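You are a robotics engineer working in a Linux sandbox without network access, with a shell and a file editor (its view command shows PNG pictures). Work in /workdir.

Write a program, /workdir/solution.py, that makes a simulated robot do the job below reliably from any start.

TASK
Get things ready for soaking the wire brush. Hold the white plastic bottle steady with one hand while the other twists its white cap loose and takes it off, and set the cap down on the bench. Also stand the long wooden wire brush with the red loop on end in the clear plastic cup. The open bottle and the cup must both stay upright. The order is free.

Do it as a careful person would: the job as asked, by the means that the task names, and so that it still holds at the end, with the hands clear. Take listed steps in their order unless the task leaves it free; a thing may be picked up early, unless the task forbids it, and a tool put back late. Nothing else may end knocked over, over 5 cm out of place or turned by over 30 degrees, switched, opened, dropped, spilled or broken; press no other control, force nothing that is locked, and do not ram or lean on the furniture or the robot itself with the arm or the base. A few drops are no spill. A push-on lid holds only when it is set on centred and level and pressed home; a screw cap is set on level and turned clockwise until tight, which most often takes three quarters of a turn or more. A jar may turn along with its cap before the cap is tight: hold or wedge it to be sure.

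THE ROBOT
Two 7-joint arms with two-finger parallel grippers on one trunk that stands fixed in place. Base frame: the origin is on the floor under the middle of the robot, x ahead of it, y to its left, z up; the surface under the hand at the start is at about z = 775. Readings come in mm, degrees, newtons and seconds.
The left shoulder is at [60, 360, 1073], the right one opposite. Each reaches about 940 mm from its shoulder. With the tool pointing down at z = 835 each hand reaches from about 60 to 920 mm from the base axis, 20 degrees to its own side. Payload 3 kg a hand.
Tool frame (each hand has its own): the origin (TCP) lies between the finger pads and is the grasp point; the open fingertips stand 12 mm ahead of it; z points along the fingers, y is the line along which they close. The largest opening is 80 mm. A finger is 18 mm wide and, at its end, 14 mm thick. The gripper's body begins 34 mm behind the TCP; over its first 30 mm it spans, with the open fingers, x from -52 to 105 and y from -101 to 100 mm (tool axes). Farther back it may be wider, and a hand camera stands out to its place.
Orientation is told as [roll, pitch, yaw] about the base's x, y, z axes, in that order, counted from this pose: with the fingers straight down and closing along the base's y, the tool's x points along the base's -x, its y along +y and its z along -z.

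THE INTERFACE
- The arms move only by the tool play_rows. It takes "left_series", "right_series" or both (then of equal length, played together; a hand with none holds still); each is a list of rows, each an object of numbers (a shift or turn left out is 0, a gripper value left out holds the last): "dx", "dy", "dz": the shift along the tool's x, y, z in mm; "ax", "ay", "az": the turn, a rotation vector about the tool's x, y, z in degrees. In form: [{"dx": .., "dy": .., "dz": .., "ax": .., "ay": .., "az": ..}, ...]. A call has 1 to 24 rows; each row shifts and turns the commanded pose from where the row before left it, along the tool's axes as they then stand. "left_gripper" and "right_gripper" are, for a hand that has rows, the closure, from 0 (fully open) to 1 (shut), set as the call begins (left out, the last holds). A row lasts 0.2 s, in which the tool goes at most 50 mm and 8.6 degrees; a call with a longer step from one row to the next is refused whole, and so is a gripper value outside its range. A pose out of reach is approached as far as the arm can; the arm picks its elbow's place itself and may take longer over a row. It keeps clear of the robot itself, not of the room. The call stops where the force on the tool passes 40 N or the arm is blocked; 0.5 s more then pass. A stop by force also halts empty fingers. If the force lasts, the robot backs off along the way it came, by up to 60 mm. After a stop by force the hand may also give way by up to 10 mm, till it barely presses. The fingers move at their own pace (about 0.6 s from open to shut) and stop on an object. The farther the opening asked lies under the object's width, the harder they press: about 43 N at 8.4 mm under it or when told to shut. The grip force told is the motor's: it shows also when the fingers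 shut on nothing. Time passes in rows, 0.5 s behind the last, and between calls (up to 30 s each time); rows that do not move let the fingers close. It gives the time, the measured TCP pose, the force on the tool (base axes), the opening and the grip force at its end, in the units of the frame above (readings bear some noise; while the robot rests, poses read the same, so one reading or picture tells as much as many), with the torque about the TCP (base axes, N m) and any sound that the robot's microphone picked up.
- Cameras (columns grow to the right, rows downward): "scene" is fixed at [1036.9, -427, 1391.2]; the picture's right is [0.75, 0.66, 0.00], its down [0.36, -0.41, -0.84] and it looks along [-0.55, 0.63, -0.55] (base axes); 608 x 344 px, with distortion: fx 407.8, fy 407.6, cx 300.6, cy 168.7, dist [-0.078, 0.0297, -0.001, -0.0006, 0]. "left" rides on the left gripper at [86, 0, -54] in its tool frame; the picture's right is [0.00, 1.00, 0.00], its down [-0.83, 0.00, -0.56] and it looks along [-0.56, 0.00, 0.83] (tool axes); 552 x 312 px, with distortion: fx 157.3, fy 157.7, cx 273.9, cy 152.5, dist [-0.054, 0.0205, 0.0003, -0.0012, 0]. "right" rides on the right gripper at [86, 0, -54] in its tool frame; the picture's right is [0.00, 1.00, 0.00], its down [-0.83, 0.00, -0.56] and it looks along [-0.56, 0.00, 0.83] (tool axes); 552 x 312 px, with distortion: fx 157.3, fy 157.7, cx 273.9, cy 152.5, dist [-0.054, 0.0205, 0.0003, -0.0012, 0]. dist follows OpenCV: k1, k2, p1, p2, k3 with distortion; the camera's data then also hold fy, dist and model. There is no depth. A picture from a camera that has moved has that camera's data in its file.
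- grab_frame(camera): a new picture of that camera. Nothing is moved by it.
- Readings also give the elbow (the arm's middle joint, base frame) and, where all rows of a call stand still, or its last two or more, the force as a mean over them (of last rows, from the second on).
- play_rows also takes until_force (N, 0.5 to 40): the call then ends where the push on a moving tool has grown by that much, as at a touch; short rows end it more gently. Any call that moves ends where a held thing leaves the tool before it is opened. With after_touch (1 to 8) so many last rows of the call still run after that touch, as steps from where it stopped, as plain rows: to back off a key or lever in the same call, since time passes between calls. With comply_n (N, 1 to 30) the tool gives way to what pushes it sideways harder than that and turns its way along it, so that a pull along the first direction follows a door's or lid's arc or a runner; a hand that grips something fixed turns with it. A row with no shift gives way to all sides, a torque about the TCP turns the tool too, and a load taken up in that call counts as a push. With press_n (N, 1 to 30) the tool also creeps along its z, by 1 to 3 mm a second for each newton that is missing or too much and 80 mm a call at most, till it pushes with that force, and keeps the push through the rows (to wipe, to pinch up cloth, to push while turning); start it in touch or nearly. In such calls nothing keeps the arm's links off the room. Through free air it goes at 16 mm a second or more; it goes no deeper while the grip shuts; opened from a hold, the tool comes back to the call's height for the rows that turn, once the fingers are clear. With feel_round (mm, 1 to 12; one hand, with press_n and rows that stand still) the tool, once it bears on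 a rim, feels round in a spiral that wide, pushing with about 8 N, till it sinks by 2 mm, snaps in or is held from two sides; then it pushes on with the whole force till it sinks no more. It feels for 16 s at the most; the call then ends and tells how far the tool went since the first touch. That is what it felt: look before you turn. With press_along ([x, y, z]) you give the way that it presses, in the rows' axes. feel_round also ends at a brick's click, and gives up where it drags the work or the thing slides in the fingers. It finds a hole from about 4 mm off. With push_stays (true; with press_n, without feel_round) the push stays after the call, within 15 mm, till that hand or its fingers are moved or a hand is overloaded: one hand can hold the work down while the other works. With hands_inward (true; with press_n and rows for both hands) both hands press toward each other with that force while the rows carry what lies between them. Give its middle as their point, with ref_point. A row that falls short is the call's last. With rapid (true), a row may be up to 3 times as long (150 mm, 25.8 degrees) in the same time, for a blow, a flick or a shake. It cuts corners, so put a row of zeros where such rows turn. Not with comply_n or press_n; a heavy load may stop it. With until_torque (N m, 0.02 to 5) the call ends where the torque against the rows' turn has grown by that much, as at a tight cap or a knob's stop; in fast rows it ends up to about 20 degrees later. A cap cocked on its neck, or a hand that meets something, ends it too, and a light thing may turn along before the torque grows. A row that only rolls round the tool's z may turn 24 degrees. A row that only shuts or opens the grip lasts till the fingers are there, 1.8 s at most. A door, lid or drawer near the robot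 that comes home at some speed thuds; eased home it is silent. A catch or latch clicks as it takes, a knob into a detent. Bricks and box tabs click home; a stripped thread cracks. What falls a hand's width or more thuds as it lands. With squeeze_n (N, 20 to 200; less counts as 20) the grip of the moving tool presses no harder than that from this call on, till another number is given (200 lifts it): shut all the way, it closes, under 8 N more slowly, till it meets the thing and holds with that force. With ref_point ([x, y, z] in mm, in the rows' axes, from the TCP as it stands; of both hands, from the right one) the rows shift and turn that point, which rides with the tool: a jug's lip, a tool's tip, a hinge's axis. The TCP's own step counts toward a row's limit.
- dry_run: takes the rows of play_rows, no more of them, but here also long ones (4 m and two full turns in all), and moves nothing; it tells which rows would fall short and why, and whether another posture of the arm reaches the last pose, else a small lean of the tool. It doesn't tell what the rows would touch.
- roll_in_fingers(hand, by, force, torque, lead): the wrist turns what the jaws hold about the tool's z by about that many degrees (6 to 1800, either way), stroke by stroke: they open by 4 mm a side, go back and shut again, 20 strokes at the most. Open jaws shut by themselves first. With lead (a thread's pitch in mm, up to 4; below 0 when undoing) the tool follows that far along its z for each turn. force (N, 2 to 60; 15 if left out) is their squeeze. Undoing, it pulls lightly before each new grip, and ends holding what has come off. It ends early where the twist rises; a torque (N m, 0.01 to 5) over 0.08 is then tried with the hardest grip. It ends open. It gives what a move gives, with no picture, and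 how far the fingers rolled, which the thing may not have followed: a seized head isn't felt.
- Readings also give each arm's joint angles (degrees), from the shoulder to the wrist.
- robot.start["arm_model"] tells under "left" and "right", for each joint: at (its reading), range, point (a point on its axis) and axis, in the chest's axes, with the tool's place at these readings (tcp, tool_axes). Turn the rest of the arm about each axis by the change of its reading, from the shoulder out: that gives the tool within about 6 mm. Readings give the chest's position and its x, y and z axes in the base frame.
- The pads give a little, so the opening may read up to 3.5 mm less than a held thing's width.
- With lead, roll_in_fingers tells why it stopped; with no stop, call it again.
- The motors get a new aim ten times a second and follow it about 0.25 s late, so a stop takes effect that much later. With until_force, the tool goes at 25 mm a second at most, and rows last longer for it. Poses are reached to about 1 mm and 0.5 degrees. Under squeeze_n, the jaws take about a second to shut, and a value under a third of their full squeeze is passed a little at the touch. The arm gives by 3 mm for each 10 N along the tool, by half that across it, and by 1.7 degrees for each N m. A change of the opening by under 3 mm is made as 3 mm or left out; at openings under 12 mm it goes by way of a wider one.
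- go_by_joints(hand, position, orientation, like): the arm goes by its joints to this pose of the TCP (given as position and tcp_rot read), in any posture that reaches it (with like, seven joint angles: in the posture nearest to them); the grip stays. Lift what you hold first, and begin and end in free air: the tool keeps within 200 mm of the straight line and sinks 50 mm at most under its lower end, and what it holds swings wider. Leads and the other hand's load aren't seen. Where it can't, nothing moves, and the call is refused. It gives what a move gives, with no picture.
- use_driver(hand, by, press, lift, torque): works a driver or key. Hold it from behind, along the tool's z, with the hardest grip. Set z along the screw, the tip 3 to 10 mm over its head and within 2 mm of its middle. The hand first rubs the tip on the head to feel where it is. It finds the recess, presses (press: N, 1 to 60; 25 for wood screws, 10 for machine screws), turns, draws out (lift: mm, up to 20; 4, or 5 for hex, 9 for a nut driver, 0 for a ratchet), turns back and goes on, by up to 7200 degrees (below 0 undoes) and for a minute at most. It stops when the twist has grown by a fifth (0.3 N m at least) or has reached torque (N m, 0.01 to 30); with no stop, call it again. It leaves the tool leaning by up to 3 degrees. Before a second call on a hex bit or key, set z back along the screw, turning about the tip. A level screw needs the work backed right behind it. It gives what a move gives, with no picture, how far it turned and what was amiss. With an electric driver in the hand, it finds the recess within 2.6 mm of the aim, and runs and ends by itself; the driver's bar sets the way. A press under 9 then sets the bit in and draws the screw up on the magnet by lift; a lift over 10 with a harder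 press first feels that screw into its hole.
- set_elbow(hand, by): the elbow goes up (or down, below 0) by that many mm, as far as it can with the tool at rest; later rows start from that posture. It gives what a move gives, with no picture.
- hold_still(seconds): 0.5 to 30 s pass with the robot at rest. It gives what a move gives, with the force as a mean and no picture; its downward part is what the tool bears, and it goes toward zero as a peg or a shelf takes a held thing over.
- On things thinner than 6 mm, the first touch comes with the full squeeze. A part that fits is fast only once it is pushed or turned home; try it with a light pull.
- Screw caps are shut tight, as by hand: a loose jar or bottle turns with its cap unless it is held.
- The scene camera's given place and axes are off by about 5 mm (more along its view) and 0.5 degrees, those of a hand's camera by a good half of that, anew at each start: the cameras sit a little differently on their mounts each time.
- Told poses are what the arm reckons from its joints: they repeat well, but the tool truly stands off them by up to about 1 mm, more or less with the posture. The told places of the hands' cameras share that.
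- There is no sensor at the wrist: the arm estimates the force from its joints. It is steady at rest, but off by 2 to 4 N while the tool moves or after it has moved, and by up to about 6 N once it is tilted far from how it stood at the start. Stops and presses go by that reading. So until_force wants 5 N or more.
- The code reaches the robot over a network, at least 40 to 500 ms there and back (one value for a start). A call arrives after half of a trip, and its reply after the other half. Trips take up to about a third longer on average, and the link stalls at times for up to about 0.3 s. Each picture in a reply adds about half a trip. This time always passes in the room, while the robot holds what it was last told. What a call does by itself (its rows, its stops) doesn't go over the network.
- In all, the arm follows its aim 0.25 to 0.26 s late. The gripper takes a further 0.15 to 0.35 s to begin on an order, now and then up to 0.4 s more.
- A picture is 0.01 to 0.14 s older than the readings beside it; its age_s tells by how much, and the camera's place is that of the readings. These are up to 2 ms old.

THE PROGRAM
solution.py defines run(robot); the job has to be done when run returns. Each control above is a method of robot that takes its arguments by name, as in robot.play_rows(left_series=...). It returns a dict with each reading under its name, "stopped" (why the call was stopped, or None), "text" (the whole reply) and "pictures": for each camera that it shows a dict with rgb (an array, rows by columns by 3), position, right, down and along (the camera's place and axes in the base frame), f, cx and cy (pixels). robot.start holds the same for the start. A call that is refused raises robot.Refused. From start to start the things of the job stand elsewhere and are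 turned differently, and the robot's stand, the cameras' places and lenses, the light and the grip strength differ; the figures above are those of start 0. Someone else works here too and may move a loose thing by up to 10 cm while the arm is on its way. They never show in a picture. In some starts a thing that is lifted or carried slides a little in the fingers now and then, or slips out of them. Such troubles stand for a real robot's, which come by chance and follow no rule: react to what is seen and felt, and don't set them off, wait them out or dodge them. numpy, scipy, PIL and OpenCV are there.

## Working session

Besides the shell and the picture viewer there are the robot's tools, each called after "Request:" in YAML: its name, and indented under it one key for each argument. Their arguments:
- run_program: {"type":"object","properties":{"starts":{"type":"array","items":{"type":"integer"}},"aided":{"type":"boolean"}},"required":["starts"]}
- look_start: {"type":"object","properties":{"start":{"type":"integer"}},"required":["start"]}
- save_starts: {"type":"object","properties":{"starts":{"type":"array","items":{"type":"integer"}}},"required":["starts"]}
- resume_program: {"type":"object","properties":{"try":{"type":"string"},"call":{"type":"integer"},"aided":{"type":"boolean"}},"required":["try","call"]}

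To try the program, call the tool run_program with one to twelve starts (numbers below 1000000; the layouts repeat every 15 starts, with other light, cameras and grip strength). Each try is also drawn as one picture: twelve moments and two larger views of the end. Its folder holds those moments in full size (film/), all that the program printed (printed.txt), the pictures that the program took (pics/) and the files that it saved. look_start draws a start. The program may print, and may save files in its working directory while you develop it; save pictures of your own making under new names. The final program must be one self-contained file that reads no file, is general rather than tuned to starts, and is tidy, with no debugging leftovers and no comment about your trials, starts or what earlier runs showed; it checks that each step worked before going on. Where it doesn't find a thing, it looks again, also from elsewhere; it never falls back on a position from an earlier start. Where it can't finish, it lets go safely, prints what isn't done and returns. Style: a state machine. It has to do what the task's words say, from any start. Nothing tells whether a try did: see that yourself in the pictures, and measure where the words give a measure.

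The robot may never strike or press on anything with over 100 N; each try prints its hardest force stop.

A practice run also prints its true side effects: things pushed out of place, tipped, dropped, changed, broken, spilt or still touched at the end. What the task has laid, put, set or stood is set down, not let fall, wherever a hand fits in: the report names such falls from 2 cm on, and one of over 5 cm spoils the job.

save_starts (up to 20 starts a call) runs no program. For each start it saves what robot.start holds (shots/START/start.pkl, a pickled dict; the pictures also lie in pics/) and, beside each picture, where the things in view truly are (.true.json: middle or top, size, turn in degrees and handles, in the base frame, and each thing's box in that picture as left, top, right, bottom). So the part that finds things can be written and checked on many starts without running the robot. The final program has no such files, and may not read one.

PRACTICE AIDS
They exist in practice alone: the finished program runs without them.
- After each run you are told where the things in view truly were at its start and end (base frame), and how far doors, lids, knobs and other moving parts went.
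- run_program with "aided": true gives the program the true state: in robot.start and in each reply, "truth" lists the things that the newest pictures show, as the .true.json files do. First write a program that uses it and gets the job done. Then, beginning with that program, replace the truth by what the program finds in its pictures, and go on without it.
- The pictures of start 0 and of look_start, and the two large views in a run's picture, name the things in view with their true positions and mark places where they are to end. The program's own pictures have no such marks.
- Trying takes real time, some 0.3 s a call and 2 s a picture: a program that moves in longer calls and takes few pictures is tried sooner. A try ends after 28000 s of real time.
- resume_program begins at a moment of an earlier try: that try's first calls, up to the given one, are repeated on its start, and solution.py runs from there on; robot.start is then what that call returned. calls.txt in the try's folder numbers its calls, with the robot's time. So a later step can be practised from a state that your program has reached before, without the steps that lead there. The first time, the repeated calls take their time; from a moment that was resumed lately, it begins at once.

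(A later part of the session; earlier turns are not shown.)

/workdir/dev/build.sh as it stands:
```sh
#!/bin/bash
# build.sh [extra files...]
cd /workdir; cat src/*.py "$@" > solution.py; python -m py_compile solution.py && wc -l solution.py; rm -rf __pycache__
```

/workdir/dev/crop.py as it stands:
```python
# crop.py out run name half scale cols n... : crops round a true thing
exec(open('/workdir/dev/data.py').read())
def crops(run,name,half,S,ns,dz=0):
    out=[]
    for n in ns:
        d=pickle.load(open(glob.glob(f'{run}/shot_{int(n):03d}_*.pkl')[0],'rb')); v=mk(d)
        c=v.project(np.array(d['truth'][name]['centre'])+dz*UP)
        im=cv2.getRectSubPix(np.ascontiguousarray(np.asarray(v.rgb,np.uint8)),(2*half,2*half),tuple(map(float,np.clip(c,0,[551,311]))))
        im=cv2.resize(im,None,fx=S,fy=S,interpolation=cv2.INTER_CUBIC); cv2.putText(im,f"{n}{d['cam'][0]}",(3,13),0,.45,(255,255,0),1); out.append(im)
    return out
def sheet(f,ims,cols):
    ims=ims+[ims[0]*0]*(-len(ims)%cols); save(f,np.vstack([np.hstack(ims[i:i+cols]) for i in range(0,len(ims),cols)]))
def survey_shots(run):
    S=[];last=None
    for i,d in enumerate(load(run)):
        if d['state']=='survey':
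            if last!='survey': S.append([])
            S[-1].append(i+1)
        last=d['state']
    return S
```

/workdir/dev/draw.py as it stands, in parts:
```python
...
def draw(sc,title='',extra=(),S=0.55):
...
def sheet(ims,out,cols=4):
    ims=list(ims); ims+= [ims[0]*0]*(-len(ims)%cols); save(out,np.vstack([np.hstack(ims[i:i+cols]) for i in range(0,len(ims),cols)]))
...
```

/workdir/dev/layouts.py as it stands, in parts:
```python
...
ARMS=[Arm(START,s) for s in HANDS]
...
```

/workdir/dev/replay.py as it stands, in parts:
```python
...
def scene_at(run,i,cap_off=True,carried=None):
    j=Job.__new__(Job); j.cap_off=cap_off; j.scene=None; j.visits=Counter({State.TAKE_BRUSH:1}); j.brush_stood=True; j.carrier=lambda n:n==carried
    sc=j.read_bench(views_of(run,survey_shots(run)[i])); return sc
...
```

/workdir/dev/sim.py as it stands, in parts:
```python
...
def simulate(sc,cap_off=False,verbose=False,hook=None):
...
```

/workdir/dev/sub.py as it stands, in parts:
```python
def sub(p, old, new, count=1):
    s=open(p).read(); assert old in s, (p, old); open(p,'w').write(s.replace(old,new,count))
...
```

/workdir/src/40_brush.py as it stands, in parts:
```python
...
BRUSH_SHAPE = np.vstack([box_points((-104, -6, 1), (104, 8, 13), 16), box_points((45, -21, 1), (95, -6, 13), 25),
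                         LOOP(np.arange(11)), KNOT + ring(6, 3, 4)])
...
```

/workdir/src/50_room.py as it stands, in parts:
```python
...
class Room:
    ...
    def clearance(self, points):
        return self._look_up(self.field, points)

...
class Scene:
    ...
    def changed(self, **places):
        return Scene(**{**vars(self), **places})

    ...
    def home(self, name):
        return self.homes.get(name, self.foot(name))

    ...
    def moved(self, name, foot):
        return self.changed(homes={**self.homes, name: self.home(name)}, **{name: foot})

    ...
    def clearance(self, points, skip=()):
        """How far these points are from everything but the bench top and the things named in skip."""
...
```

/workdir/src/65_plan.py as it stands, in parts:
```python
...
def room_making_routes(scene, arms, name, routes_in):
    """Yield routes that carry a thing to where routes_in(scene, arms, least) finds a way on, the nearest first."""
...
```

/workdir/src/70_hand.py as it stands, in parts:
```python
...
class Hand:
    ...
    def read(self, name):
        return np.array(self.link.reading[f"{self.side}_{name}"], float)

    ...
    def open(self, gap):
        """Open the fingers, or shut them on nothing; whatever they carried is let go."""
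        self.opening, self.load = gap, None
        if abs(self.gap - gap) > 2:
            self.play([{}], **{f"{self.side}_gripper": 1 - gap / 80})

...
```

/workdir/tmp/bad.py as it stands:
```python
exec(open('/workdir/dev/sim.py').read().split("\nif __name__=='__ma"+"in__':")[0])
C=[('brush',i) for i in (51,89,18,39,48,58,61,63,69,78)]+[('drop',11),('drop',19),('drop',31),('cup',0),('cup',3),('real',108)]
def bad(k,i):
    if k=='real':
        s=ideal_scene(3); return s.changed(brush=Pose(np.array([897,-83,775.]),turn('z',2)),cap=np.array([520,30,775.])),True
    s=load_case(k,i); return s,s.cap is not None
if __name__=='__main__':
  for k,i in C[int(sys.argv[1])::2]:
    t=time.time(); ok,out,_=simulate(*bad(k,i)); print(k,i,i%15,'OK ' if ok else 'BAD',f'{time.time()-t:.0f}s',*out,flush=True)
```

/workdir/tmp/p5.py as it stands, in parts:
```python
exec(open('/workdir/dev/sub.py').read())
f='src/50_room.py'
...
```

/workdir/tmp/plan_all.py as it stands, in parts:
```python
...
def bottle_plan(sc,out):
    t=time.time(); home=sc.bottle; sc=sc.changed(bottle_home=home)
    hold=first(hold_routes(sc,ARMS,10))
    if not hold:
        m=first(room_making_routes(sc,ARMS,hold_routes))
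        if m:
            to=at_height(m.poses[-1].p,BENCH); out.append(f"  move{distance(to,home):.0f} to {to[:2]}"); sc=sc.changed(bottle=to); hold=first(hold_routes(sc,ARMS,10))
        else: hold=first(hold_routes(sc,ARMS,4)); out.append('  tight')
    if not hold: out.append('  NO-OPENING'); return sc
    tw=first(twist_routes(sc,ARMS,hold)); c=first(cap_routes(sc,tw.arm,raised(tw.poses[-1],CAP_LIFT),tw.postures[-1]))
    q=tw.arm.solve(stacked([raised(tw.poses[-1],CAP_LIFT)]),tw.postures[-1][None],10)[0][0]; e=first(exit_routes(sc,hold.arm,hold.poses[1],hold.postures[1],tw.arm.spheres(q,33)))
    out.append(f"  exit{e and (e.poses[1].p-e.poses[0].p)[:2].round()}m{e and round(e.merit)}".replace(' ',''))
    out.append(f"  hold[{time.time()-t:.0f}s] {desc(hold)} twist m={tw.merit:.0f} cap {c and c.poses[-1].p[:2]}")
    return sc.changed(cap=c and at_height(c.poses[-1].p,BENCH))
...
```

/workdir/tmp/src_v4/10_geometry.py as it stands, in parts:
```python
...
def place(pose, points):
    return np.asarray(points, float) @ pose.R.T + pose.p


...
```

```bash
cd /workdir && cat dev/mc.py dev/draw.py | head -150; cat dev/replay.py dev/hook.py dev/resume.py dev/smoke.py dev/brief.py; grep -n bottle_home -r dev tmp/*.py | head -20
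```

```text
# mc.py part parts kind n : planner success after random moves
exec(open('/workdir/tmp/plan_all.py').read().split("if __name__")[0])
def legal(sc,what):
    if what=='brush':
        pts=place(sc.brush,BRUSH_SHAPE); return sc.clearance(pts,{'brush'}).min()>4 and sc.room._look_up(sc.room.bench.astype(float),pts).min()>.5
    f=getattr(sc,what); return sc.clearance((f+15*UP)[None],{what})[0]>46 and sc.room._look_up(sc.room.bench.astype(float),f+ring(40,0,8)).min()>.5
def moved(sc,what,rnd,kind):
    for _ in range(500):
        d=rnd.uniform(50,100)*heading(rnd.uniform(0,360))
        if kind=='drop': new=sc.changed(brush=Pose(at_height((sc.brush.p+sc.cup)/2+rnd.normal(size=3)*90,BENCH),turn('z',rnd.uniform(0,360))))
        else: new=sc.changed(**{what: shifted(sc.brush,d) if what=='brush' else getattr(sc,what)+d})
        if legal(new,what): return new
def cases(kind,n):
    for i in range(n):
        k=i%15; yield i,k,np.random.default_rng(i)
if __name__=='__main__':
    part,parts,kind,n=int(sys.argv[1]),int(sys.argv[2]),sys.argv[3],int(sys.argv[4]); base={}
    for i,k,rnd in cases(kind,n):
        if k%parts!=part: continue
        t=time.time(); out=[]
        if kind=='drop':
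            if k not in base: base[k]=bottle_plan(ideal_scene(k),[])
            sc=moved(base[k],'brush',rnd,kind)
        elif kind=='brush':
            if k not in base: base[k]=bottle_plan(ideal_scene(k),[])
            sc=moved(base[k],'brush',rnd,kind)
        else:
            sc=moved(ideal_scene(k),kind,rnd,kind); sc=sc and bottle_plan(sc,out)
        if sc is None: continue
        pickle.dump({a:b for a,b in vars(sc).items() if a!='room'}|{'brush':tuple(sc.brush)},open(f'/workdir/tmp/mc/{kind}_{i}.pkl','wb'))
        ok=brush_plan(sc,out) and sc.cap is not None
        print(i,k,'OK ' if ok else 'BAD',f'{time.time()-t:.0f}s',' '.join(o.split()[0] for o in out),flush=True)
# draw.py out kind i... : top views of saved cases
exec(open('/workdir/dev/data.py').read()); exec(open('/workdir/dev/layouts.py').read())
def load_case(kind,i):
    d=pickle.load(open(f'/workdir/tmp/mc/{kind}_{i}.pkl','rb')); d['brush']=Pose(*d['brush']); h=d.pop('bottle_home',None); d.setdefault('homes',{} if h is None else {'bottle':h}); return Scene(ideal_scene(i%15).room,**d)
def draw(sc,title='',extra=(),S=0.55):
    im=np.full((int(760*S),int(700*S),3),255,np.uint8)
    px=lambda p:(int((350-p[1])*S),int((1080-p[0])*S))
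    yy,xx=np.mgrid[:im.shape[0],:im.shape[1]]; pts=np.stack([1080-yy/S,350-xx/S,0*xx+775],-1)
    h=sc.room.top(pts); b=sc.room._look_up(sc.room.bench.astype(float),pts)>.5
    im[b]=(235,215,180); im[h>780]=np.clip(200-(h[h>780]-775),0,255)[:,None]
    for f,r,c in((sc.bottle,38,(0,0,255)),(sc.cup,39,(0,160,160)),(sc.cap,17,(200,0,200))):
        if f is not None: cv2.circle(im,px(f),int(r*S),c,2)
    for br,col in [(sc.brush,(120,60,0))]+[(e,(0,150,0)) for e in extra]:
        if br is None: continue
        cv2.line(im,px(place(br,[-104,0,0])),px(place(br,[104,0,0])),col,4); cv2.line(im,px(place(br,[45,-14,0])),px(place(br,[95,-14,0])),(200,170,0),5)
        cv2.circle(im,px(place(br,[-75,-6,0])),6,(255,0,0),2)
    for x in range(400,1001,100): cv2.putText(im,str(x),(0,px((x,0))[1]),0,.35,(0,0,0))
    for y in range(-300,301,100): cv2.putText(im,str(y),(px((0,y))[0]-10,im.shape[0]-3),0,.35,(0,0,0))
    cv2.putText(im,title,(40,14),0,.5,(0,0,0)); return im
def sheet(ims,out,cols=4):
    ims=list(ims); ims+= [ims[0]*0]*(-len(ims)%cols); save(out,np.vstack([np.hstack(ims[i:i+cols]) for i in range(0,len(ims),cols)]))
if __name__=='__main__':
    sheet([draw(load_case(sys.argv[2],int(i)),f'{i} L{int(i)%15}') for i in sys.argv[3:]],sys.argv[1])
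exec(open('/workdir/dev/crop.py').read()); _sheet=sheet
exec(open('/workdir/dev/draw.py').read().split("if __na"+"me__")[0].replace("exec(open('/workdir/dev/data.py').read()); ",""))
def views_of(run,ns,ds=None):
    ds=ds or load(run); err=calib(ds); V=[]
    for n in ns:
        d=ds[n-1]; v=mk(d,err[d['cam']]); o=HANDS[d['cam']=='left']
        v.hide(ARMS[HANDS.index(o)].spheres(np.array(d['read'][o+'_joint angles']),d['read'][o+'_finger_gap'])); V.append(v)
    return V
def scene_at(run,i,cap_off=True,carried=None):
    j=Job.__new__(Job); j.cap_off=cap_off; j.scene=None; j.visits=Counter({State.TAKE_BRUSH:1}); j.brush_stood=True; j.carrier=lambda n:n==carried
    sc=j.read_bench(views_of(run,survey_shots(run)[i])); return sc
def first(g): return next(iter(g),None)

# ---- dev only
import sys, pickle, time, warnings
warnings.simplefilter('ignore')
np.set_printoptions(suppress=True, precision=1, linewidth=200)
TRUTH = {}
_call = Link.call
_n = [0]
_state = ['']
LOG = open('log.txt', 'w')
def log(*a): print(*a, file=LOG, flush=True)
JOB = []
def _links(h):
    if not JOB or JOB[0].scene is None: return ''
    hand = JOB[0].hands[h]
    g = JOB[0].scene.clearance(hand.arm.links(hand.posture[None])[0]) - hand.arm.RADII
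    return f'L{g.argmin()}={g.min():.0f}' if g.min() < 40 else ''
def _hooked(self, control, tries=1, **a):
    for t in self.robot.start.get('truth') or []: TRUTH.setdefault(t['name'], t)
    r = _call(self, control, tries, **a)
    for t in r.get('truth') or []: TRUTH[t['name']] = t
    if control == 'grab_frame':
        _n[0] += 1
        pickle.dump(dict(pic=r['pictures'][a['camera']], truth=dict(TRUTH), cam=a['camera'], state=_state[0],
                         read={k: v for k, v in self.reading.items() if k not in ('pictures', 'truth')}),
                    open(f"shot_{_n[0]:03d}_{a['camera']}.pkl", 'wb'))
        log('   shot', _n[0], a['camera'])
    elif 'left_position' in r:
        h = a.get('hand') or ('left' if 'left_series' in a else 'right')
        log(f"   {r['clock']:.0f}s {control} {h} {np.array(r[h+'_position'])} F={np.array(r[h+'_contact_force'])} gap={r[h+'_finger_gap']} {_links(h)} {'G' if 'until_force' in a else ''} {(r['stopped'] or '')[:60]}")
    return r
Link.call = _hooked
def _wrap_state(name):
    f = getattr(Job, name)
    def g(self):
        JOB[:] = [self]; _state[0] = name; t = time.process_time()
        log('==', name)
        try: return f(self)
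        except Setback as e: log('!!', e); raise
        finally:
            log('   cpu', round(time.process_time() - t, 1))
            if name == 'prepare': log('mount', [h.mount_error for h in self.hands.values()])
            if name == 'survey' and self.scene:
                s = self.scene
                log('scene', s.bottle, s.cup, s.cap, s.brush and (s.brush.p, round(direction(s.brush))), s.brush_in_cup and s.brush_in_cup.p)
                log('truth', *[TRUTH[k]['centre'] for k in ('isopropyl bottle', 'rinse cup', 'isopropyl bottle cap', 'brass brush') if k in TRUTH])
            if name not in ('survey', 'choose', 'clear_hands', 'prepare', 'finish'): print(name, end=' ')
    setattr(Job, name, g)
for _s in State: _wrap_state(_s.name.lower())
def _wrap_fn(name, show):
    f = globals()[name]
    def g(*a, **k):
        r = f(*a, **k); log('   ', name, show(a, r)); return r
    globals()[name] = g
_br = best_round
def best_round(views, thing, feet):
    r, sc = _br(views, thing, feet)
    if r is None: return r, sc
    log('    round', thing.name, r[:2], f'{sc:.2f}', [round(float(outline_score([v], thing, square_grid(r, 5, 1), 0, 14).max()), 2) for v in views] if len(views) < 3 else '')
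    return r, sc
_wrap_fn('fit_brush', lambda a, r: f"{r[0].p} score {r[1]:.2f} centre {place(r[0],[0,0,11])} truth {TRUTH.get('brass brush',{}).get('centre')} turn {Rotation.from_matrix(a[1].R.T@r[0].R).as_rotvec(degrees=True)} tipshift {place(r[0],BRUSH_TIP)-place(a[1],BRUSH_TIP)}")
_rr = refine_round
def refine_round(views, thing, foot):
    r = _rr(views, thing, foot)
    if _state[0] and sys._getframe(1).f_code.co_name == 'follow': log('    refine', r, 'from', foot, 'truth', TRUTH.get('rinse cup' if thing is CUP else 'isopropyl bottle', {}).get('centre'))
    return r
_enter = Hand.enter
def _e(self, route):
    log('   route', self.side, f'merit {route.merit:.0f}', [p.p for p in route.lead], [p.p for p in route.poses], 'yaw', round(yaw_of(route.poses[-1])), 'q', route.postures[-1]); _enter(self, route)
Hand.enter = _e
_shut = Hand.shut_on
def _s(self, name):
    log('   q', self.posture, name, self.grip and (inverse(self.grip).p, 'flip', int(self.grip.R[0, 0] < 0))); _shut(self, name)
Hand.shut_on = _s
def direction(b): return np.degrees(np.arctan2(b.R[1,0],b.R[0,0]))

def run(robot):
    s = pickle.load(open('/workdir/shots/0/start.pkl', 'rb'))
    for key in ('arm_model', 'chest position', 'chest axes'): robot.start.setdefault(key, s[key])
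    job = Job(robot); job.cap_off = job.cap_set_down = True; job.run()
# smoke.py run : replay a recorded try's pictures through solution.py with an ideal stand-in robot (no physics)
import sys,pickle,glob,os,numpy as np
run=os.path.abspath(sys.argv[1]); os.makedirs('/tmp/smoke',exist_ok=True); src=open('/workdir/solution.py').read(); os.chdir('/tmp/smoke')
g={}; exec(compile(src,'solution.py','exec'),g)
ds=[pickle.load(open(f,'rb')) for f in sorted(glob.glob(run+'/shot_*.pkl'))]
class Robot:
    class Refused(Exception): pass
    start=pickle.load(open('/workdir/shots/0/start.pkl','rb')); n=0
    def grab_frame(s,camera):
        d=ds[s.n]; s.n+=1; return dict(d['read'],pictures={camera:d['pic']})
    def _next(s,**k): return dict(ds[min(s.n,len(ds)-1)]['read'],stopped=None,text='every row is in reach')
    play_rows=go_by_joints=dry_run=hold_still=_next
g['Hand'].is_at=lambda *a,**k:True; g['Hand'].grips=lambda *a:True
job=g['Job'](Robot()); st=g['State'].PREPARE
for _ in range(4): print(st); st=getattr(job,st.name.lower())() if True else 0
print(st)
# brief.py runs/NNN* : one compact block per try
import sys,re
for run in sys.argv[1:]:
    L=open(run+'/log.txt').read().split('\n'); st=''; out=[]; clock=0; sc={}
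    for l in L:
        m=re.match(r'\s+(\d+)s ',l)
        if m: clock=m[1]
        if l.startswith('== '):
            st=l[3:]
            if st not in ('choose','clear_hands','prepare','finish','back_off'): out.append('|' if st=='survey' else st)
        elif l.startswith('!!'): out.append('!!('+l[3:90]+')')
        elif st=='survey':
            m=re.match(r'\s+round (\w+) \[.*\] (-?[\d.]+)',l)
            if m: sc.setdefault(m[1],[]).append(m[2][1:])
            m=re.match(r'\s+fit_brush .* score ([\d.-]+)',l)
            if m: sc.setdefault('brush',[]).append(m[1][1:])
        m=re.match(r"\s+q .*\] brush.*\(array\(\[\s*([-\d.]+).*'flip', (\d)",l)
        if m and st!='pass_brush': out.append(f'@{m[1]}f{m[2]}')
        m=re.match(r'\s+cpu ([\d.]+)',l)
        if m and float(m[1])>25: out.append(f'cpu{m[1]}')
    print(run[5:],f'{clock}s',*out); print('     ',*[k+' '+''.join(v) for k,v in sc.items()])
dev/draw.py:4:    d=pickle.load(open(f'/workdir/tmp/mc/{kind}_{i}.pkl','rb')); d['brush']=Pose(*d['brush']); h=d.pop('bottle_home',None); d.setdefault('homes',{} if h is None else {'bottle':h}); return Scene(ideal_scene(i%15).room,**d)
dev/offline.py:4:    j=Job(FakeRobot); vars(j).update(state); j.scene=j.read_bench(views); j.bottle_home=j.scene.bottle; return j
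tmp/c7.py:5:sc=scene_at('runs/038_start125',-1); sc.bottle_home=np.array([410.5,-99.2,775]); print(simulate(sc,True,True)[:2])
tmp/ed2.py:158:sub(P,'self.scene = self.plan = self.holder = self.bottle_home = None','self.scene = self.plan = self.holder = None')
tmp/ed2.py:223:            self.bottle_home = self.scene.bottle
tmp/ed2.py:224:''','''        self.scene.bottle_home = before.bottle_home if self.bottle_moved else self.scene.bottle
tmp/ed2.py:243:        if scene.bottle is not None and distance(scene.bottle, scene.bottle_home) > self.BOTTLE_LEEWAY:
tmp/p5.py:41:    for foot in () if scene.bottle is None else np.linspace(scene.bottle, scene.bottle_home, 8):
tmp/p5.py:91:        shun = (scene.bottle + scene.bottle_home) / 2 - scene.cup''','''    if scene.astray("bottle"):
tmp/p5.py:164:sub(f,'''        self.scene.bottle_home = before.bottle_home if self.bottle_moved else self.scene.bottle
tmp/p5.py:220:sub('dev/replay.py',' sc.bottle_home=sc.bottle;','')
tmp/p5.py:221:sub('dev/draw.py',"return Scene(ideal_scene(i%15).room,**d)","h=d.pop('bottle_home',None); d.setdefault('homes',{} if h is None else {'bottle':h}); return Scene(ideal_scene(i%15).room,**d)")
tmp/p5.py:222:sub('dev/sim.py','sc.changed(bottle_home=sc.bottle if sc.bottle_home is None else sc.bottle_home)','sc')
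tmp/p5.py:223:sub('dev/sim.py',"if n in('move_bottle','return_bottle'): sc=sc.changed(bottle=at_height(r.poses[-1].p,BENCH)); n+=f'{distance(sc.bottle,sc.bottle_home):.0f}'","if n.startswith(('move_','return_')): w=n.split('_')[1]; sc=sc.moved(w,sc.foot(w)+r.poses[-2].p-r.poses[-3].p); n+=f'{distance(sc.foot(w),sc.home(w)):.0f}'")
tmp/p5.py:225:sub('tmp/bad.py',',bottle_home=s.bottle','')
tmp/plan_all.py:9:    home=sc.bottle_home
tmp/plan_all.py:32:    t=time.time(); home=sc.bottle; sc=sc.changed(bottle_home=home)
```

```bash
cd /workdir && python - <<'E'
exec(open('dev/sub.py').read())
p='tmp/plan_all.py'
sub(p,"home=sc.bottle_home","home=sc.home('bottle')")
sub(p,"home=sc.bottle; sc=sc.changed(bottle_home=home)","home=sc.bottle")
sub(p,"room_making_routes(sc,ARMS,hold_routes)","room_making_routes(sc,ARMS,'bottle',hold_routes)")
sub(p,"""to {to[:2]}"); sc=sc.changed(bottle=to)""","""to {to[:2]}"); sc=sc.moved('bottle',to)""")
sub('tmp/c7.py',"sc.bottle_home=np.array([410.5,-99.2,775]);","sc.homes={'bottle':np.array([410.5,-99.2,775])};")
E
cat dev/data.py dev/layouts.py | head -80
cat > tmp/c8.py <<'E'
exec(open('/workdir/dev/sim.py').read().split("\nif __name__=='__ma"+"in__':")[0])
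exec(open('/workdir/dev/replay.py').read())
t=time.time()
sc=scene_at('runs/038_start123',-1); print(vars(sc)); print(simulate(sc,True,True)[:2], time.time()-t)
E
export OMP_NUM_THREADS=1; (timeout 560 python tmp/c8.py > tmp/c8.out 2>&1 &) ; timeout 560 python tmp/bad.py 0 2>&1 | tail -20; cat tmp/c8.out
```

```text
import glob,pickle,json,sys,time,re
import numpy as np
DBG={}
def held_at(g): return inverse(g).p[0]
for f in sorted(glob.glob('/workdir/src/[1-8]*.py')): exec(compile(open(f).read().replace('take.merit))\n','take.merit)); DBG[id(found[-1].poses)] = pushed\n').replace('least + 5)):\n                    yield route','least + 5)):\n                    DBG[id(route.poses)] = dragged; yield route'),f,'exec'))
HANDS=('left','right')
np.set_printoptions(suppress=True,precision=1,linewidth=170)
def tool_of(r,h): return Pose(np.array(r[h+'_position'],float),Rotation.from_euler('xyz',r[h+'_tcp_rot'],degrees=True).as_matrix()@DOWN)
def mk(d,err=np.zeros(3)):
    h=d['cam']
    v=View(d['pic'],tool_of(d['read'],h),d['read'][h+'_finger_gap'],err)
    v.cam=h; v.truth=d['truth']; v.rgb=d['pic']['rgb']; v.d=d
    return v
def load(run,n=None): return [pickle.load(open(f,'rb')) for f in sorted(glob.glob(run+'/shot_*.pkl'))[:n]]
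def calib(ds,n=2):
    return {h:find_mount_error([mk(d) for d in [d for d in ds if d['cam']==h and d['read'][h+'_finger_gap']>70][:n]]) for h in HANDS}
def run_views(run,n=None):
    ds=load(run,n); err=calib(ds)
    return [mk(d,err[d['cam']]) for d in ds],err
def save(f,rgb): cv2.imwrite(f,np.ascontiguousarray(np.clip(rgb,0,255).astype(np.uint8)[...,::-1]))
def brush_truth(t):
    t=t['brass brush']; return Pose(at_height(t['centre'],BENCH),turn('z',t['yaw']+90))
def direction(b): return np.degrees(np.arctan2(b.R[1,0],b.R[0,0]))
LAY={0:((530,115),(698,-48),(803,104,0),(0,0)),1:((376,-45),(538,32),(845,7,-79),(-150,0)),2:((557,-117),(618,29),(847,-133,-88),(-50,-100)),
3:((638,74),(705,-78),(883,-49,-102),(0,-50)),4:((652,-35),(635,102),(896,56,-86),(-50,0)),5:((410,-97),(427,80),(808,-57,-107),(-100,-50)),
6:((541,-86),(713,69),(531,91,79),(0,-50)),7:((525,48),(606,-88),(779,-55,-107),(-100,-50)),8:((520,-97),(652,-16),(823,-90,76),(0,-100)),
9:((409,81),(536,73),(819,-82,-87),(-100,-50)),10:((603,-7),(837,-40),(753,4,0),(-50,-100)),11:((581,-125),(715,-54),(595,54,92),(0,-100)),
12:((523,19),(642,40),(846,-54,80),(-50,-50)),13:((595,76),(707,-27),(803,54,0),(0,-50)),14:((411,81),(470,-91),(845,-1,-71),(-100,-50))}
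def ideal_scene(k,grow=5):
    b,c,br,off=LAY[k]; o=np.array([*off,0.])
    r=Room.__new__(Room)
    index = np.stack(np.meshgrid(*map(np.arange, r.SHAPE[:2]), [0], indexing="ij"), -1)[:, :, 0]
    r.cells=r.CORNER+r.CELL*index; x,y,_=np.moveaxis(r.cells-o,-1,0)
    r.bench=(x>450)&(x<1080); r.views=[]
    r.blocks=r._blocks_at(r.DRYER_BULK,3,660+o[0],-240+o[1],0)
    r.blocks+=[cylinder(np.array([x,y,0])+o,101,841) for x,y in((572,314),(773,326),(975,320),(580,516),(780,525))]
    r.blocks+=[cylinder(np.array([x,y,0])+o,23,827) for x,y in((890,-100),(940,-100))]
    r.blocks+=[Block(Pose(o+[490,-140,0],np.eye(3)),np.array([35,35]),3,855),Block(Pose(o+[920,165,0],np.eye(3)),np.array([60,50]),3,800)]
    r._canisters=lambda t:[]; r._carve=lambda :r._heights([])+np.pad([[5]],((0,199),(0,259))); g=globals(); mc=g['mean_cue']; g['mean_cue']=lambda *a:np.ones(r.SHAPE[:2]); r.finish([],[]); g['mean_cue']=mc
    return Scene(r,{},at_height(b,775),at_height(c,775),Pose(at_height(br,775),turn('z',br[2]+90)))
START=pickle.load(open('/workdir/shots/0/start.pkl','rb'))
ARMS=[Arm(START,s) for s in HANDS]
def desc(r): return f"{r.arm.side} p={r.poses[-1].p.round()} yaw={yaw_of(r.poses[-1]):.0f} tilt={np.degrees(np.arccos(min(1,-r.poses[-1].R[2,2]))):.0f} m={r.merit:.0f} q={r.postures[-1].round()}"
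{'room': <__main__.Room object at 0x7f382ebba900>, 'homes': {}, 'bottle': array([638.,  75., 775.]), 'cup': array([704.2, -78.8, 775. ]), 'brush': Pose(p=array([940. , -90.7, 775. ]), R=array([[ 1. ,  0.2,  0. ],
       [-0.2,  1. ,  0. ],
       [ 0. ,  0. ,  1. ]])), 'cap': array([520.8,  40.5, 775. ]), 'brush_in_cup': None}
move_cup right p=[597. -98. 945.] yaw=-60 tilt=5 m=26 q=[ 84.  40. -66. 109.  39.  65.  61.]
move_bottle left p=[ 638.  108. 1003.] yaw=-0 tilt=0 m=12 q=[ 78.  35. -65. 103.  35.  65.   2.]
drag_brush right p=[777.  -4. 980.] yaw=174 tilt=37 m=12 q=[  43.   41.  -18.   83.  -26.   34. -126.]
return_cup left p=[668. -69. 945.] yaw=-105 tilt=16 m=31 q=[ 51.  40. -23.  84.  35.  53. -92.]
take_brush right p=[812.  -8. 790.] yaw=-170 tilt=14 m=29 q=[  24.   71.    2.   51.   -8.   45. -161.]
stand_brush right p=[678. -77. 977.] yaw=2 tilt=62 m=20 q=[ 83.  46. -54. 124.  35. -21.  10.]
(True, ['move_cup145[103]', 'move33[122]', 'drag[12]', 'return_cup0', 'take@-69', 'stand']) 251.16212821006775
```

```bash
cd /workdir && export OMP_NUM_THREADS=1; (timeout 3000 python tmp/bad.py 0 > tmp/bad0.out 2>&1 &) ; dev/build.sh dev/hook.py dev/resume.py && python dev/smoke.py runs/037_start116; tail -5 runs/038_start123/calls.txt; cat tmp/bad0.out
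```

```text
2090 solution.py
State.PREPARE
State.SURVEY
State.CHOOSE
State.HOLD_BOTTLE
hold_bottle State.UNSCREW
174 338.8 s play_rows
175 339.3 s grab_frame
176 341.9 s play_rows
177 342.4 s grab_frame
178 345.8 s go_by_joints
```

Request:
resume_program:
  try: "038_start123"
  call: 178
  aided: true

```text
start 123: the program ran to its end; ended at 1516 s after 521 calls; force stops 0; side effects: none; picture: runs/041_start123/film.png
truly, at the start (base frame, mm): isopropyl bottle middle [638.0, 74.0, 854.0], turned -86.0 degrees; brass brush middle [883.0, -49.0, 786.0], turned -102.0 degrees; rinse cup middle [705.0, -78.0, 830.0], turned 153.0 degrees; isopropyl bottle cap middle [638.0, 74.0, 928.0], turned -86.0 degrees; grey filament spool middle [572.0, 264.0, 808.0], turned -10.0 degrees; filament dryer lid middle [670.0, -290.0, 888.0], turned to -0.0 degrees (shut 0.0, open 100.0); red filament spool middle [773.0, 276.0, 808.0], turned -12.0 degrees; filament dryer plug middle [490.0, -190.0, 830.0], turned -6.0 degrees; silver filament spool middle [580.0, 466.0, 808.0], turned -57.0 degrees; filament dryer middle [685.0, -290.0, 808.0], turned 90.0 degrees
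truly, at the end (base frame, mm): isopropyl bottle middle [621.0, 103.0, 854.0], turned -84.0 degrees; brass brush middle [704.0, -100.0, 877.0], turned -51.0 degrees; rinse cup middle [706.0, -79.0, 830.0], turned 153.0 degrees; empty spool middle [600.0, -584.0, 836.0], turned 10.0 degrees; silver filament spool middle [580.0, 466.0, 808.0], turned -57.0 degrees; filament dryer cord middle [490.0, -337.0, 790.0]; filament dryer lid middle [670.0, -290.0, 888.0], turned to -0.0 degrees (shut 0.0, open 100.0); winder take up turntable middle [600.0, -584.0, 800.0], turned to -0.0 degrees (shut 0.0, open 360.0)
truly, parts that move: filament dryer lid turns from 0 (shut) to 100 (open) degrees: -0 at the start, -0 to -0 on the way, -0 at the end; winder take up turntable turns from 0 (shut) to 360 (open) degrees: -0 at the start, -0 to -0 on the way, -0 at the end; flush cutters handle turns from 0 (shut) to 19 (open) degrees: -0 at the start, -0 to -0 on the way, -0 at the end; flush cutters handle turns from 0 (shut) to 19 (open) degrees: -0 at the start, -0 to -0 on the way, -0 at the end; flush cutters handle turns from 0 (shut) to 19 (open) degrees: -0 at the start, -0 to -0 on the way, -0 at the end; filament dryer heat dial turns from 0 (shut) to 120 (open) degrees: 0 at the start, 0 to 0 on the way, 0 at the end; filament dryer power switch turns from 0 (shut) to 44 (open) degrees: -0 at the start, -0 to -0 on the way, -0 at the end; filament dryer start button slides from 0 (shut) to 4 (open) mm: -0 at the start, -0 to -0 on the way, -0 at the end
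move_cup move_bottle drag_brush return_cup take_brush stand_brush STAND_BRUSH: the right hand was stopped in row 4 (right hand): the held thing left the tool; the commanded pose is now the measured one
back_off move_cup drag_brush return_cup take_brush stand_brush Done.
```

```bash
cd /workdir && python dev/brief.py runs/041*; grep -n -E "^==|^!!|scene|truth|route|refine|   q " runs/041_start123/log.txt | grep -v fit_brush | cut -c1-220 | head -120; cat tmp/bad0.out
```

```text
041_start123 1516s | cpu130.8 move_cup | cpu155.1 move_bottle | drag_brush | return_cup | take_brush @-68.3f0 stand_brush !!(the right hand was stopped in row 4 (right hand): the held thing left the tool; the com) | cpu99.0 move_cup | cpu42.8 drag_brush @-68.8f0 | return_cup | take_brush @-69.4f1 stand_brush |
      bottle .55.55.52.52.53.53.52.52.53.52 cup .77.69.69.69.78.76.79.78.78.70 cap .81.82.81.81.81.82.82.81.81.82 brush .22.09.04.20.20.19.07.07.05.24.10.10.20.21.21.02.02.01.25.11.10.20.21.22.02.02.01.28.12.08.22.22.21.01.02.01.27.11.08.21.23.19.13.10.04.23.08.08.20.20.20.05.06.02.24.09.08.23.23.21.01.02.01.32.11.12.26.24.26.06.05.05.32.12.10.26.21.19.06.09.06.08.06.05.13.13.12.21.20.17
1:== prepare
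8:== survey
37:scene [638.   74.5 775. ] [704. -79. 775.] [520.8  39.8 775. ] (array([939.2, -91.3, 775. ]), -13) None
38:truth [638.0, 74.0, 854.0] [705.0, -78.0, 830.0] [521.0, 40.0, 783.0] [938.0, -91.0, 786.0]
39:== choose
41:== move_cup
42:   route right merit 27 [] [array([ 676.5,  -60.2, 1100. ]), array([736.5, -60.2, 945. ]), array([736.5, -60.2, 875. ]), array([596.4, -97.8, 875. ]), array([596.4, -97.8, 945. ])] yaw -60 q [ 83.7  39.6 -66.  108.9  
56:    refine (array([704.2, -77.8, 775. ]), np.float64(0.6070460212146361)) from [704. -79. 775.] truth [705.0, -78.0, 830.0]
72:   q [ 54.1  62.9 -50.4  67.4  44.7  73.8  65.4] cup's top None
83:== clear_hands
89:== survey
119:scene [638.   74.8 775. ] [ 562.2 -120.5  775. ] [520.8  40.  775. ] (array([939.6, -90.9, 775. ]), -12) None
120:truth [638.0, 74.0, 854.0] [562.0, -117.0, 830.0] [521.0, 40.0, 783.0] [938.0, -91.0, 786.0]
121:== choose
123:== move_bottle
124:   route left merit 13 [] [array([ 638. ,   74.8, 1100. ]), array([ 638. ,   74.8, 1003. ]), array([638. ,  74.8, 933. ]), array([621.5, 103.3, 933. ]), array([ 621.5,  103.3, 1003. ])] yaw 0 q [ 82.1  32.8 -66.3 106
133:    refine (array([638.2,  74.5, 775. ]), np.float64(0.4690608441725997)) from [638.   74.8 775. ] truth [638.0, 74.0, 854.0]
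149:   q [ 73.6  39.8 -55.2 102.7  37.8  58.1   3.2] bottle's top None
159:== clear_hands
165:== survey
198:scene [621.2 103.5 775. ] [ 562.5 -120.2  775. ] [520.8  40.2 775. ] (array([939.6, -90.8, 775. ]), -12) None
199:truth [621.0, 103.0, 854.0] [562.0, -117.0, 830.0] [521.0, 40.0, 783.0] [938.0, -91.0, 786.0]
200:== choose
202:== drag_brush
203:   route right merit 13 [] [array([ 794.1,  -68.3, 1100. ]), array([839.1, -68.3, 980.4]), array([839.1, -68.3, 795.4]), array([776.7,  -5.1, 795.4]), array([776.7,  -5.1, 980.4])] yaw 175 q [  42.9   41.1  -18.    8
250:   q [  35.    70.2  -19.    57.4  -23.1   37.2 -113.7] brush None
258:== clear_hands
264:== survey
294:scene [621.5 103.5 775. ] [ 562.5 -120.5  775. ] [520.8  40.2 775. ] (array([880.1, -17.9, 775. ]), -6) None
295:truth [621.0, 103.0, 854.0] [562.0, -117.0, 830.0] [521.0, 40.0, 783.0] [879.0, -18.0, 786.0]
296:== choose
298:== return_cup
299:   route left merit 26 [] [array([ 526.3, -110.8, 1100. ]), array([ 526.3, -110.8,  945. ]), array([ 526.3, -110.8,  875. ]), array([667.9, -68.7, 875. ]), array([667.9, -68.7, 945. ])] yaw 75 q [ 72.8  54.8 -58.6  8
313:    refine (array([ 560.8, -116.8,  775. ]), np.float64(0.5625536083121659)) from [ 562.5 -120.5  775. ] truth [562.0, -117.0, 830.0]
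329:   q [ 91.   45.7 -53.6 106.4  66.4  49.5  76.9] cup's top None
340:== clear_hands
347:== survey
377:scene [621.2 103.8 775. ] [701.5 -79.  775. ] [520.5  40.  775. ] (array([879.8, -18. , 775. ]), -6) None
378:truth [621.0, 103.0, 854.0] [703.0, -78.0, 830.0] [521.0, 40.0, 783.0] [879.0, -18.0, 786.0]
379:== choose
381:== take_brush
382:   route right merit 25 [] [array([ 736.3,  -14.9, 1100. ]), array([811.3, -14.9, 975. ]), array([811.3, -14.9, 790. ])] yaw -178 q [  25.1   70.     0.8   51.6   -8.9   45.8 -150.9]
428:   q [  24.4   70.5    2.3   50.9  -11.2   46.2 -149.2] brush with its loop (array([-68.3,  -4.5,  14.7]), 'flip', 0)
438:== choose
440:== stand_brush
441:   route right merit 26 [array([ 708.7,  -36. , 1040.7]), array([ 756.1,  -57.3, 1093.9]), array([ 728.5,  -78.7, 1119.7])] [array([ 728.5,  -78.7, 1119.7]), array([ 728.5,  -78.7, 1119.7]), array([ 728.5,  -78.7, 10
444:!! the right hand was stopped in row 4 (right hand): the held thing left the tool; the commanded pose is now the measured one
446:== back_off
449:== clear_hands
453:== survey
483:scene [621.5 103.5 775. ] [702.2 -75.8 775. ] [520.8  40.  775. ] (array([854.3, -50.1, 775. ]), -122) None
484:truth [621.0, 103.0, 854.0] [703.0, -74.0, 830.0] [521.0, 40.0, 783.0] [855.0, -47.0, 786.0]
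485:== choose
487:== move_cup
488:   route right merit 9 [] [array([ 678.5,  -66. , 1100. ]), array([738.5, -66. , 945. ]), array([738.5, -66. , 875. ]), array([681.8, -40.5, 875. ]), array([681.8, -40.5, 945. ])] yaw -75 q [ 61.6  47.8 -48.6  81.3  
503:    refine (array([703. , -73.8, 775. ]), np.float64(0.6192588554201671)) from [702.2 -75.8 775. ] truth [703.0, -74.0, 830.0]
519:   q [ 48.8  58.9 -41.2  67.8  37.   71.3  82.7] cup's top (array([-68.8,  -5.1,  15.1]), 'flip', 0)
529:== clear_hands
537:== survey
568:scene [621.2 103.5 775. ] [642.5 -48.  775. ] [520.5  40.  775. ] (array([854. , -50.2, 775. ]), -122) None
569:truth [621.0, 103.0, 854.0] [643.0, -47.0, 830.0] [521.0, 40.0, 783.0] [855.0, -47.0, 786.0]
570:== choose
572:== drag_brush
573:   route right merit -18 [] [array([ 765.5,  -77.2, 1100. ]), array([840.5, -77.2, 979. ]), array([840.5, -77.2, 794. ]), array([803.5, -48.9, 794. ]), array([803.5, -48.9, 979. ])] yaw -69 q [ 40.4  60.4 -43.7  50.6
620:   q [ 41.8  86.5 -61.2  42.6  73.9  62.3 113.4] brush (array([-68.8,  -5.1,  15.1]), 'flip', 0)
628:== clear_hands
635:== survey
666:scene [621.  103.5 775. ] [642.2 -48.2 775. ] [520.8  40.2 775. ] (array([792.5, -16.8, 775. ]), -68) None
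667:truth [621.0, 103.0, 854.0] [643.0, -47.0, 830.0] [521.0, 40.0, 783.0] [792.0, -15.0, 786.0]
668:== choose
670:== return_cup
671:   route left merit 45 [] [array([ 615.7,  -21.7, 1100. ]), array([615.7, -21.7, 945. ]), array([615.7, -21.7, 875. ]), array([677.6, -51.9, 875. ]), array([677.6, -51.9, 945. ])] yaw 45 q [ 50.4  41.5 -22.6  80.6  1
686:    refine (array([642.8, -46.8, 775. ]), np.float64(0.6098787342473592)) from [642.2 -48.2 775. ] truth [643.0, -47.0, 830.0]
702:   q [ 52.5  35.1 -20.1 102.2  19.1  40.8  67.3] cup's top None
712:== clear_hands
719:== survey
751:scene [621.2 103.5 775. ] [705.  -80.2 775. ] [520.5  40.  775. ] (array([792.6, -16.6, 775. ]), -68) None
752:truth [621.0, 103.0, 854.0] [706.0, -79.0, 830.0] [521.0, 40.0, 783.0] [792.0, -15.0, 786.0]
753:== choose
755:== take_brush
756:   route left merit 32 [] [array([ 672.8,   45.2, 1100. ]), array([762.8,  45.2, 973.8]), array([762.8,  45.2, 788.8])] yaw -68 q [ 24.1  65.4   1.1  55.9  -4.2  61.6 -41.3]
802:   q [ 23.3  65.1   2.6  56.5  -5.9  61.3 -39.5] brush with its loop (array([-69.4,  -4.7,  13.8]), 'flip', 1)
811:== choose
813:== stand_brush
814:   route left merit 32 [array([ 561.8,   -5.4, 1036.2]), array([ 556.6,  -56.9, 1092.1]), array([ 701.3, -108.4, 1119.4])] [array([ 701.3, -108.4, 1119.4]), array([ 701.3, -108.4, 1119.4]), array([ 701.3, -108.4, 107
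861:== clear_hands
866:== survey
895:scene [621.2 103.5 775. ] [705. -80. 775.] [520.8  40.  775. ] None [684.  -97.7 874.4]
896:truth [621.0, 103.0, 854.0] [706.0, -79.0, 830.0] [521.0, 40.0, 783.0] [704.0, -100.0, 877.0]
897:== choose
899:== finish
brush 51 6 OK  561s move_cup100[454] push[77] return_cup0[17] take@-8[12] pass stand
brush 18 3 OK  267s move33[135] drag[126] take@-68 stand
brush 48 3 BAD 38s
brush 61 1 OK  319s take@60[317] pass stand
brush 69 9 OK  32s push[30] take@-68 stand
drop 11 11 BAD 103s
drop 31 1 BAD 436s
cup 3 3 OK  597s move_cup65[107] move33[430] drag[55] return_cup15 take@-8 pass stand
```

View /workdir/runs/041_start123/film.png

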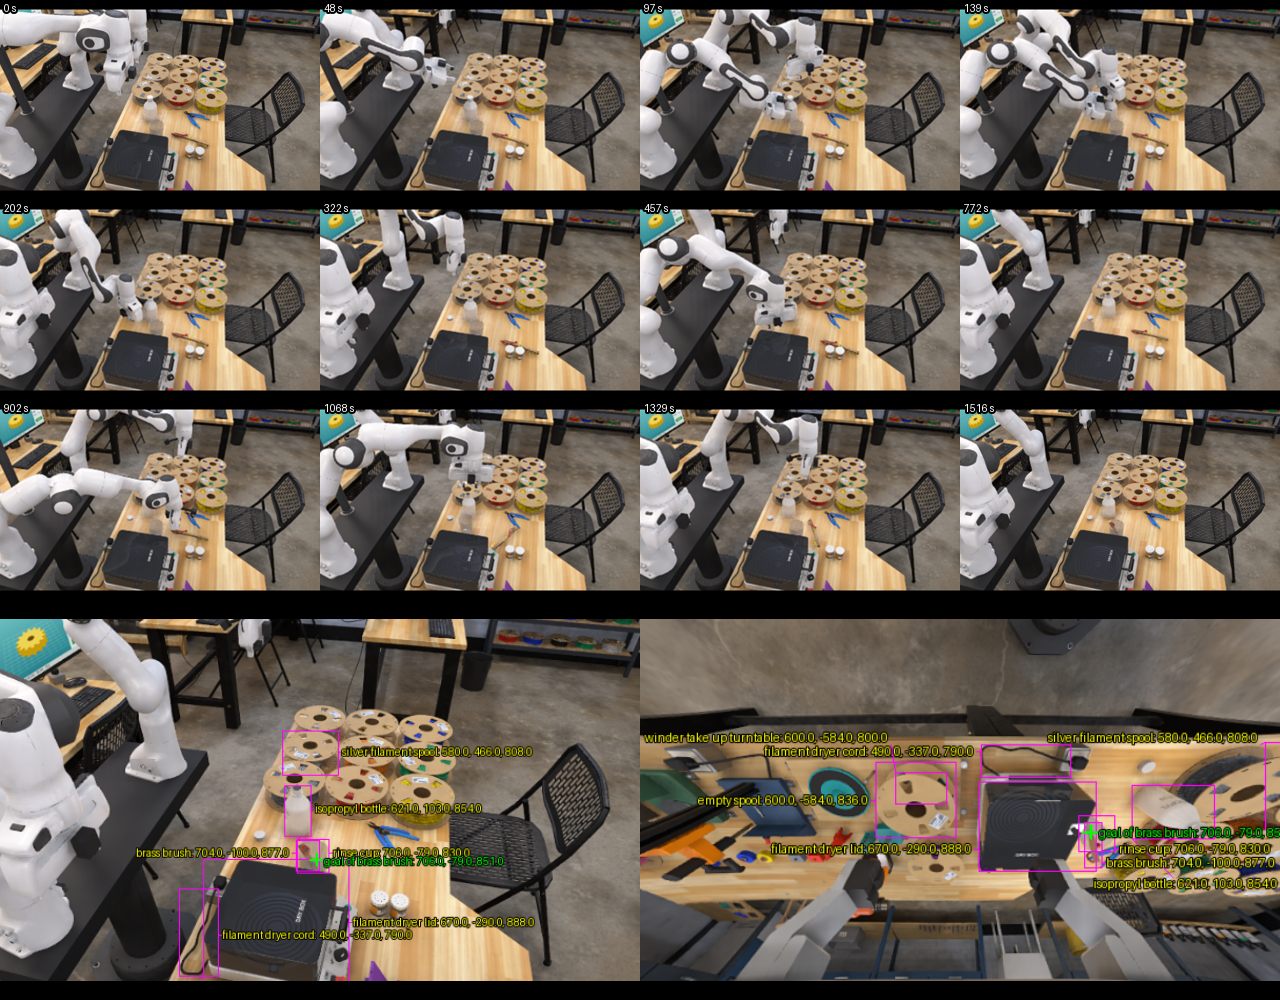

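```bash
cd /workdir; export OMP_NUM_THREADS=1; (timeout 3000 python tmp/bad.py 1 > tmp/bad1.out 2>&1 &) ; cat > tmp/d1.py <<'E'
exec(open('/workdir/tmp/bad.py').read().split("\nif __name__=='__ma"+"in__':")[0])
sheet([draw(bad(k,i)[0],f'{k} {i}') for k,i in [('drop',11),('drop',31),('brush',48),('brush',51),('brush',58),('brush',63),('brush',78),('drop',19)]],'tmp/d1.png')
E
python tmp/d1.py
```

```text
(no output)
```

View /workdir/tmp/d1.png

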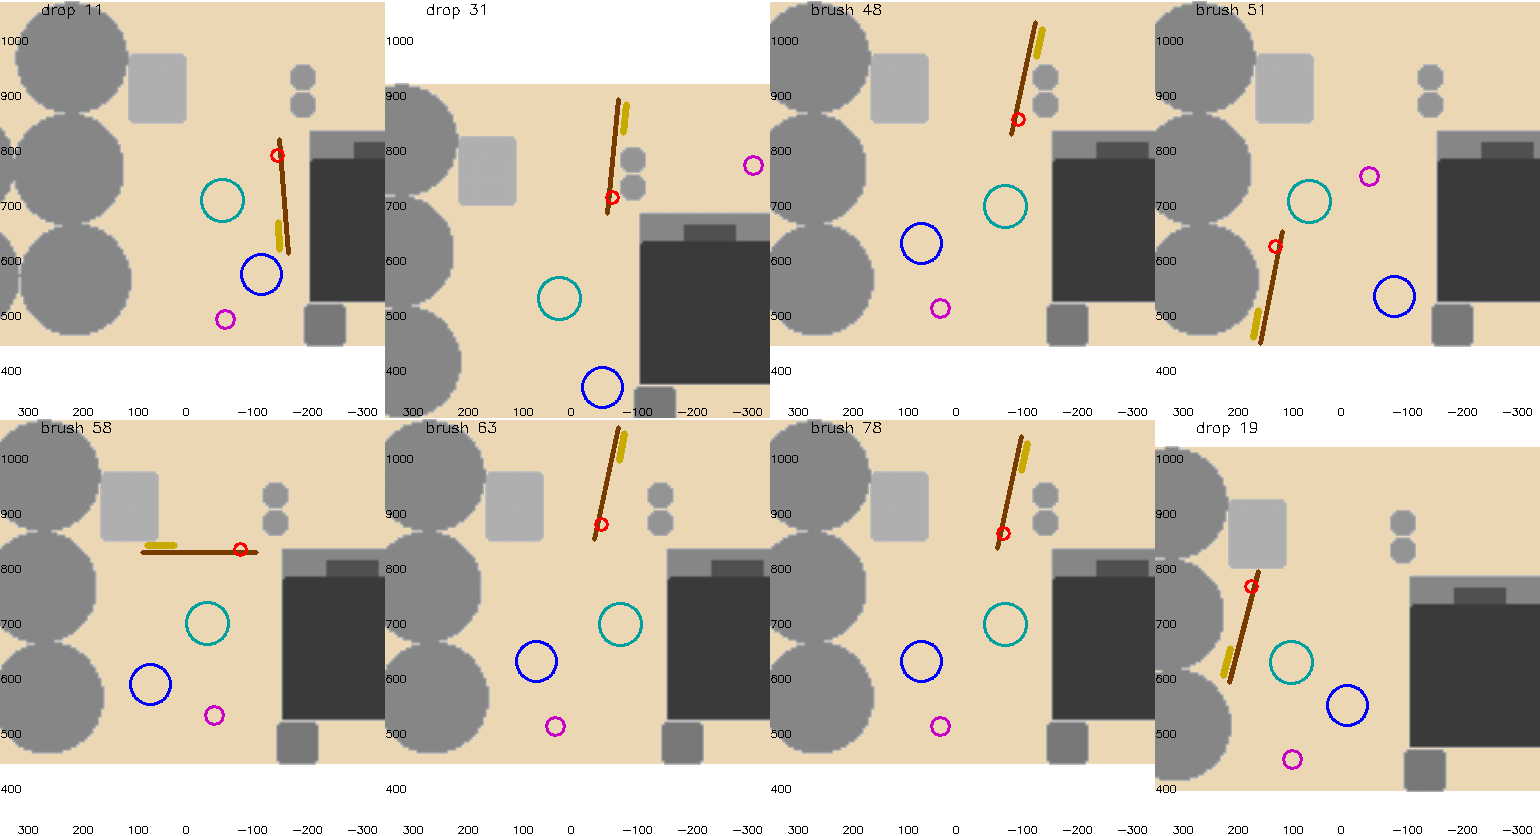

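```bash
cd /workdir && export OMP_NUM_THREADS=1; cat > tmp/c9.py <<'E'
exec(open('/workdir/dev/replay.py').read())
ims=[]
for run in sorted(glob.glob('runs/038*'))+sorted(glob.glob('runs/037*')):
    t=time.time(); sc=scene_at(run,0,False)
    pts=place(sc.brush,BRUSH_SHAPE); c=sc.room.clearance(pts)
    print(run,f'{time.time()-t:.0f}s','min clearance',c.min().round(1),'n<3',(c<3).sum(),'of',len(c),flush=True)
    ims.append(draw(sc,run[5:],S=0.45))
sheet(ims,'tmp/c9.png',5)
E
timeout 570 python tmp/c9.py; cat tmp/bad1.out
```

```text
runs/038_start120 14s min clearance 17.1 n<3 0 of 83
runs/038_start121 14s min clearance 7.4 n<3 0 of 83
runs/038_start122 14s min clearance 26.7 n<3 0 of 83
runs/038_start123 14s min clearance 45.0 n<3 0 of 83
runs/038_start124 14s min clearance 17.6 n<3 0 of 83
runs/038_start125 14s min clearance 15.2 n<3 0 of 83
runs/038_start126 13s min clearance 64.4 n<3 0 of 83
runs/038_start127 14s min clearance 30.0 n<3 0 of 83
runs/038_start129 14s min clearance 3.2 n<3 0 of 83
runs/038_start132 13s min clearance 23.4 n<3 0 of 83
runs/038_start133 13s min clearance 15.8 n<3 0 of 83
runs/038_start134 14s min clearance -0.6 n<3 6 of 83
runs/037_start105 14s min clearance 16.8 n<3 0 of 83
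runs/037_start109 14s min clearance 8.1 n<3 0 of 83
runs/037_start110 14s min clearance 10.6 n<3 0 of 83
runs/037_start111 14s min clearance 64.9 n<3 0 of 83
runs/037_start113 14s min clearance 57.6 n<3 0 of 83
runs/037_start114 14s min clearance -2.5 n<3 4 of 83
runs/037_start115 14s min clearance 17.2 n<3 0 of 83
runs/037_start116 14s min clearance 44.0 n<3 0 of 83
brush 89 14 BAD 278s
```

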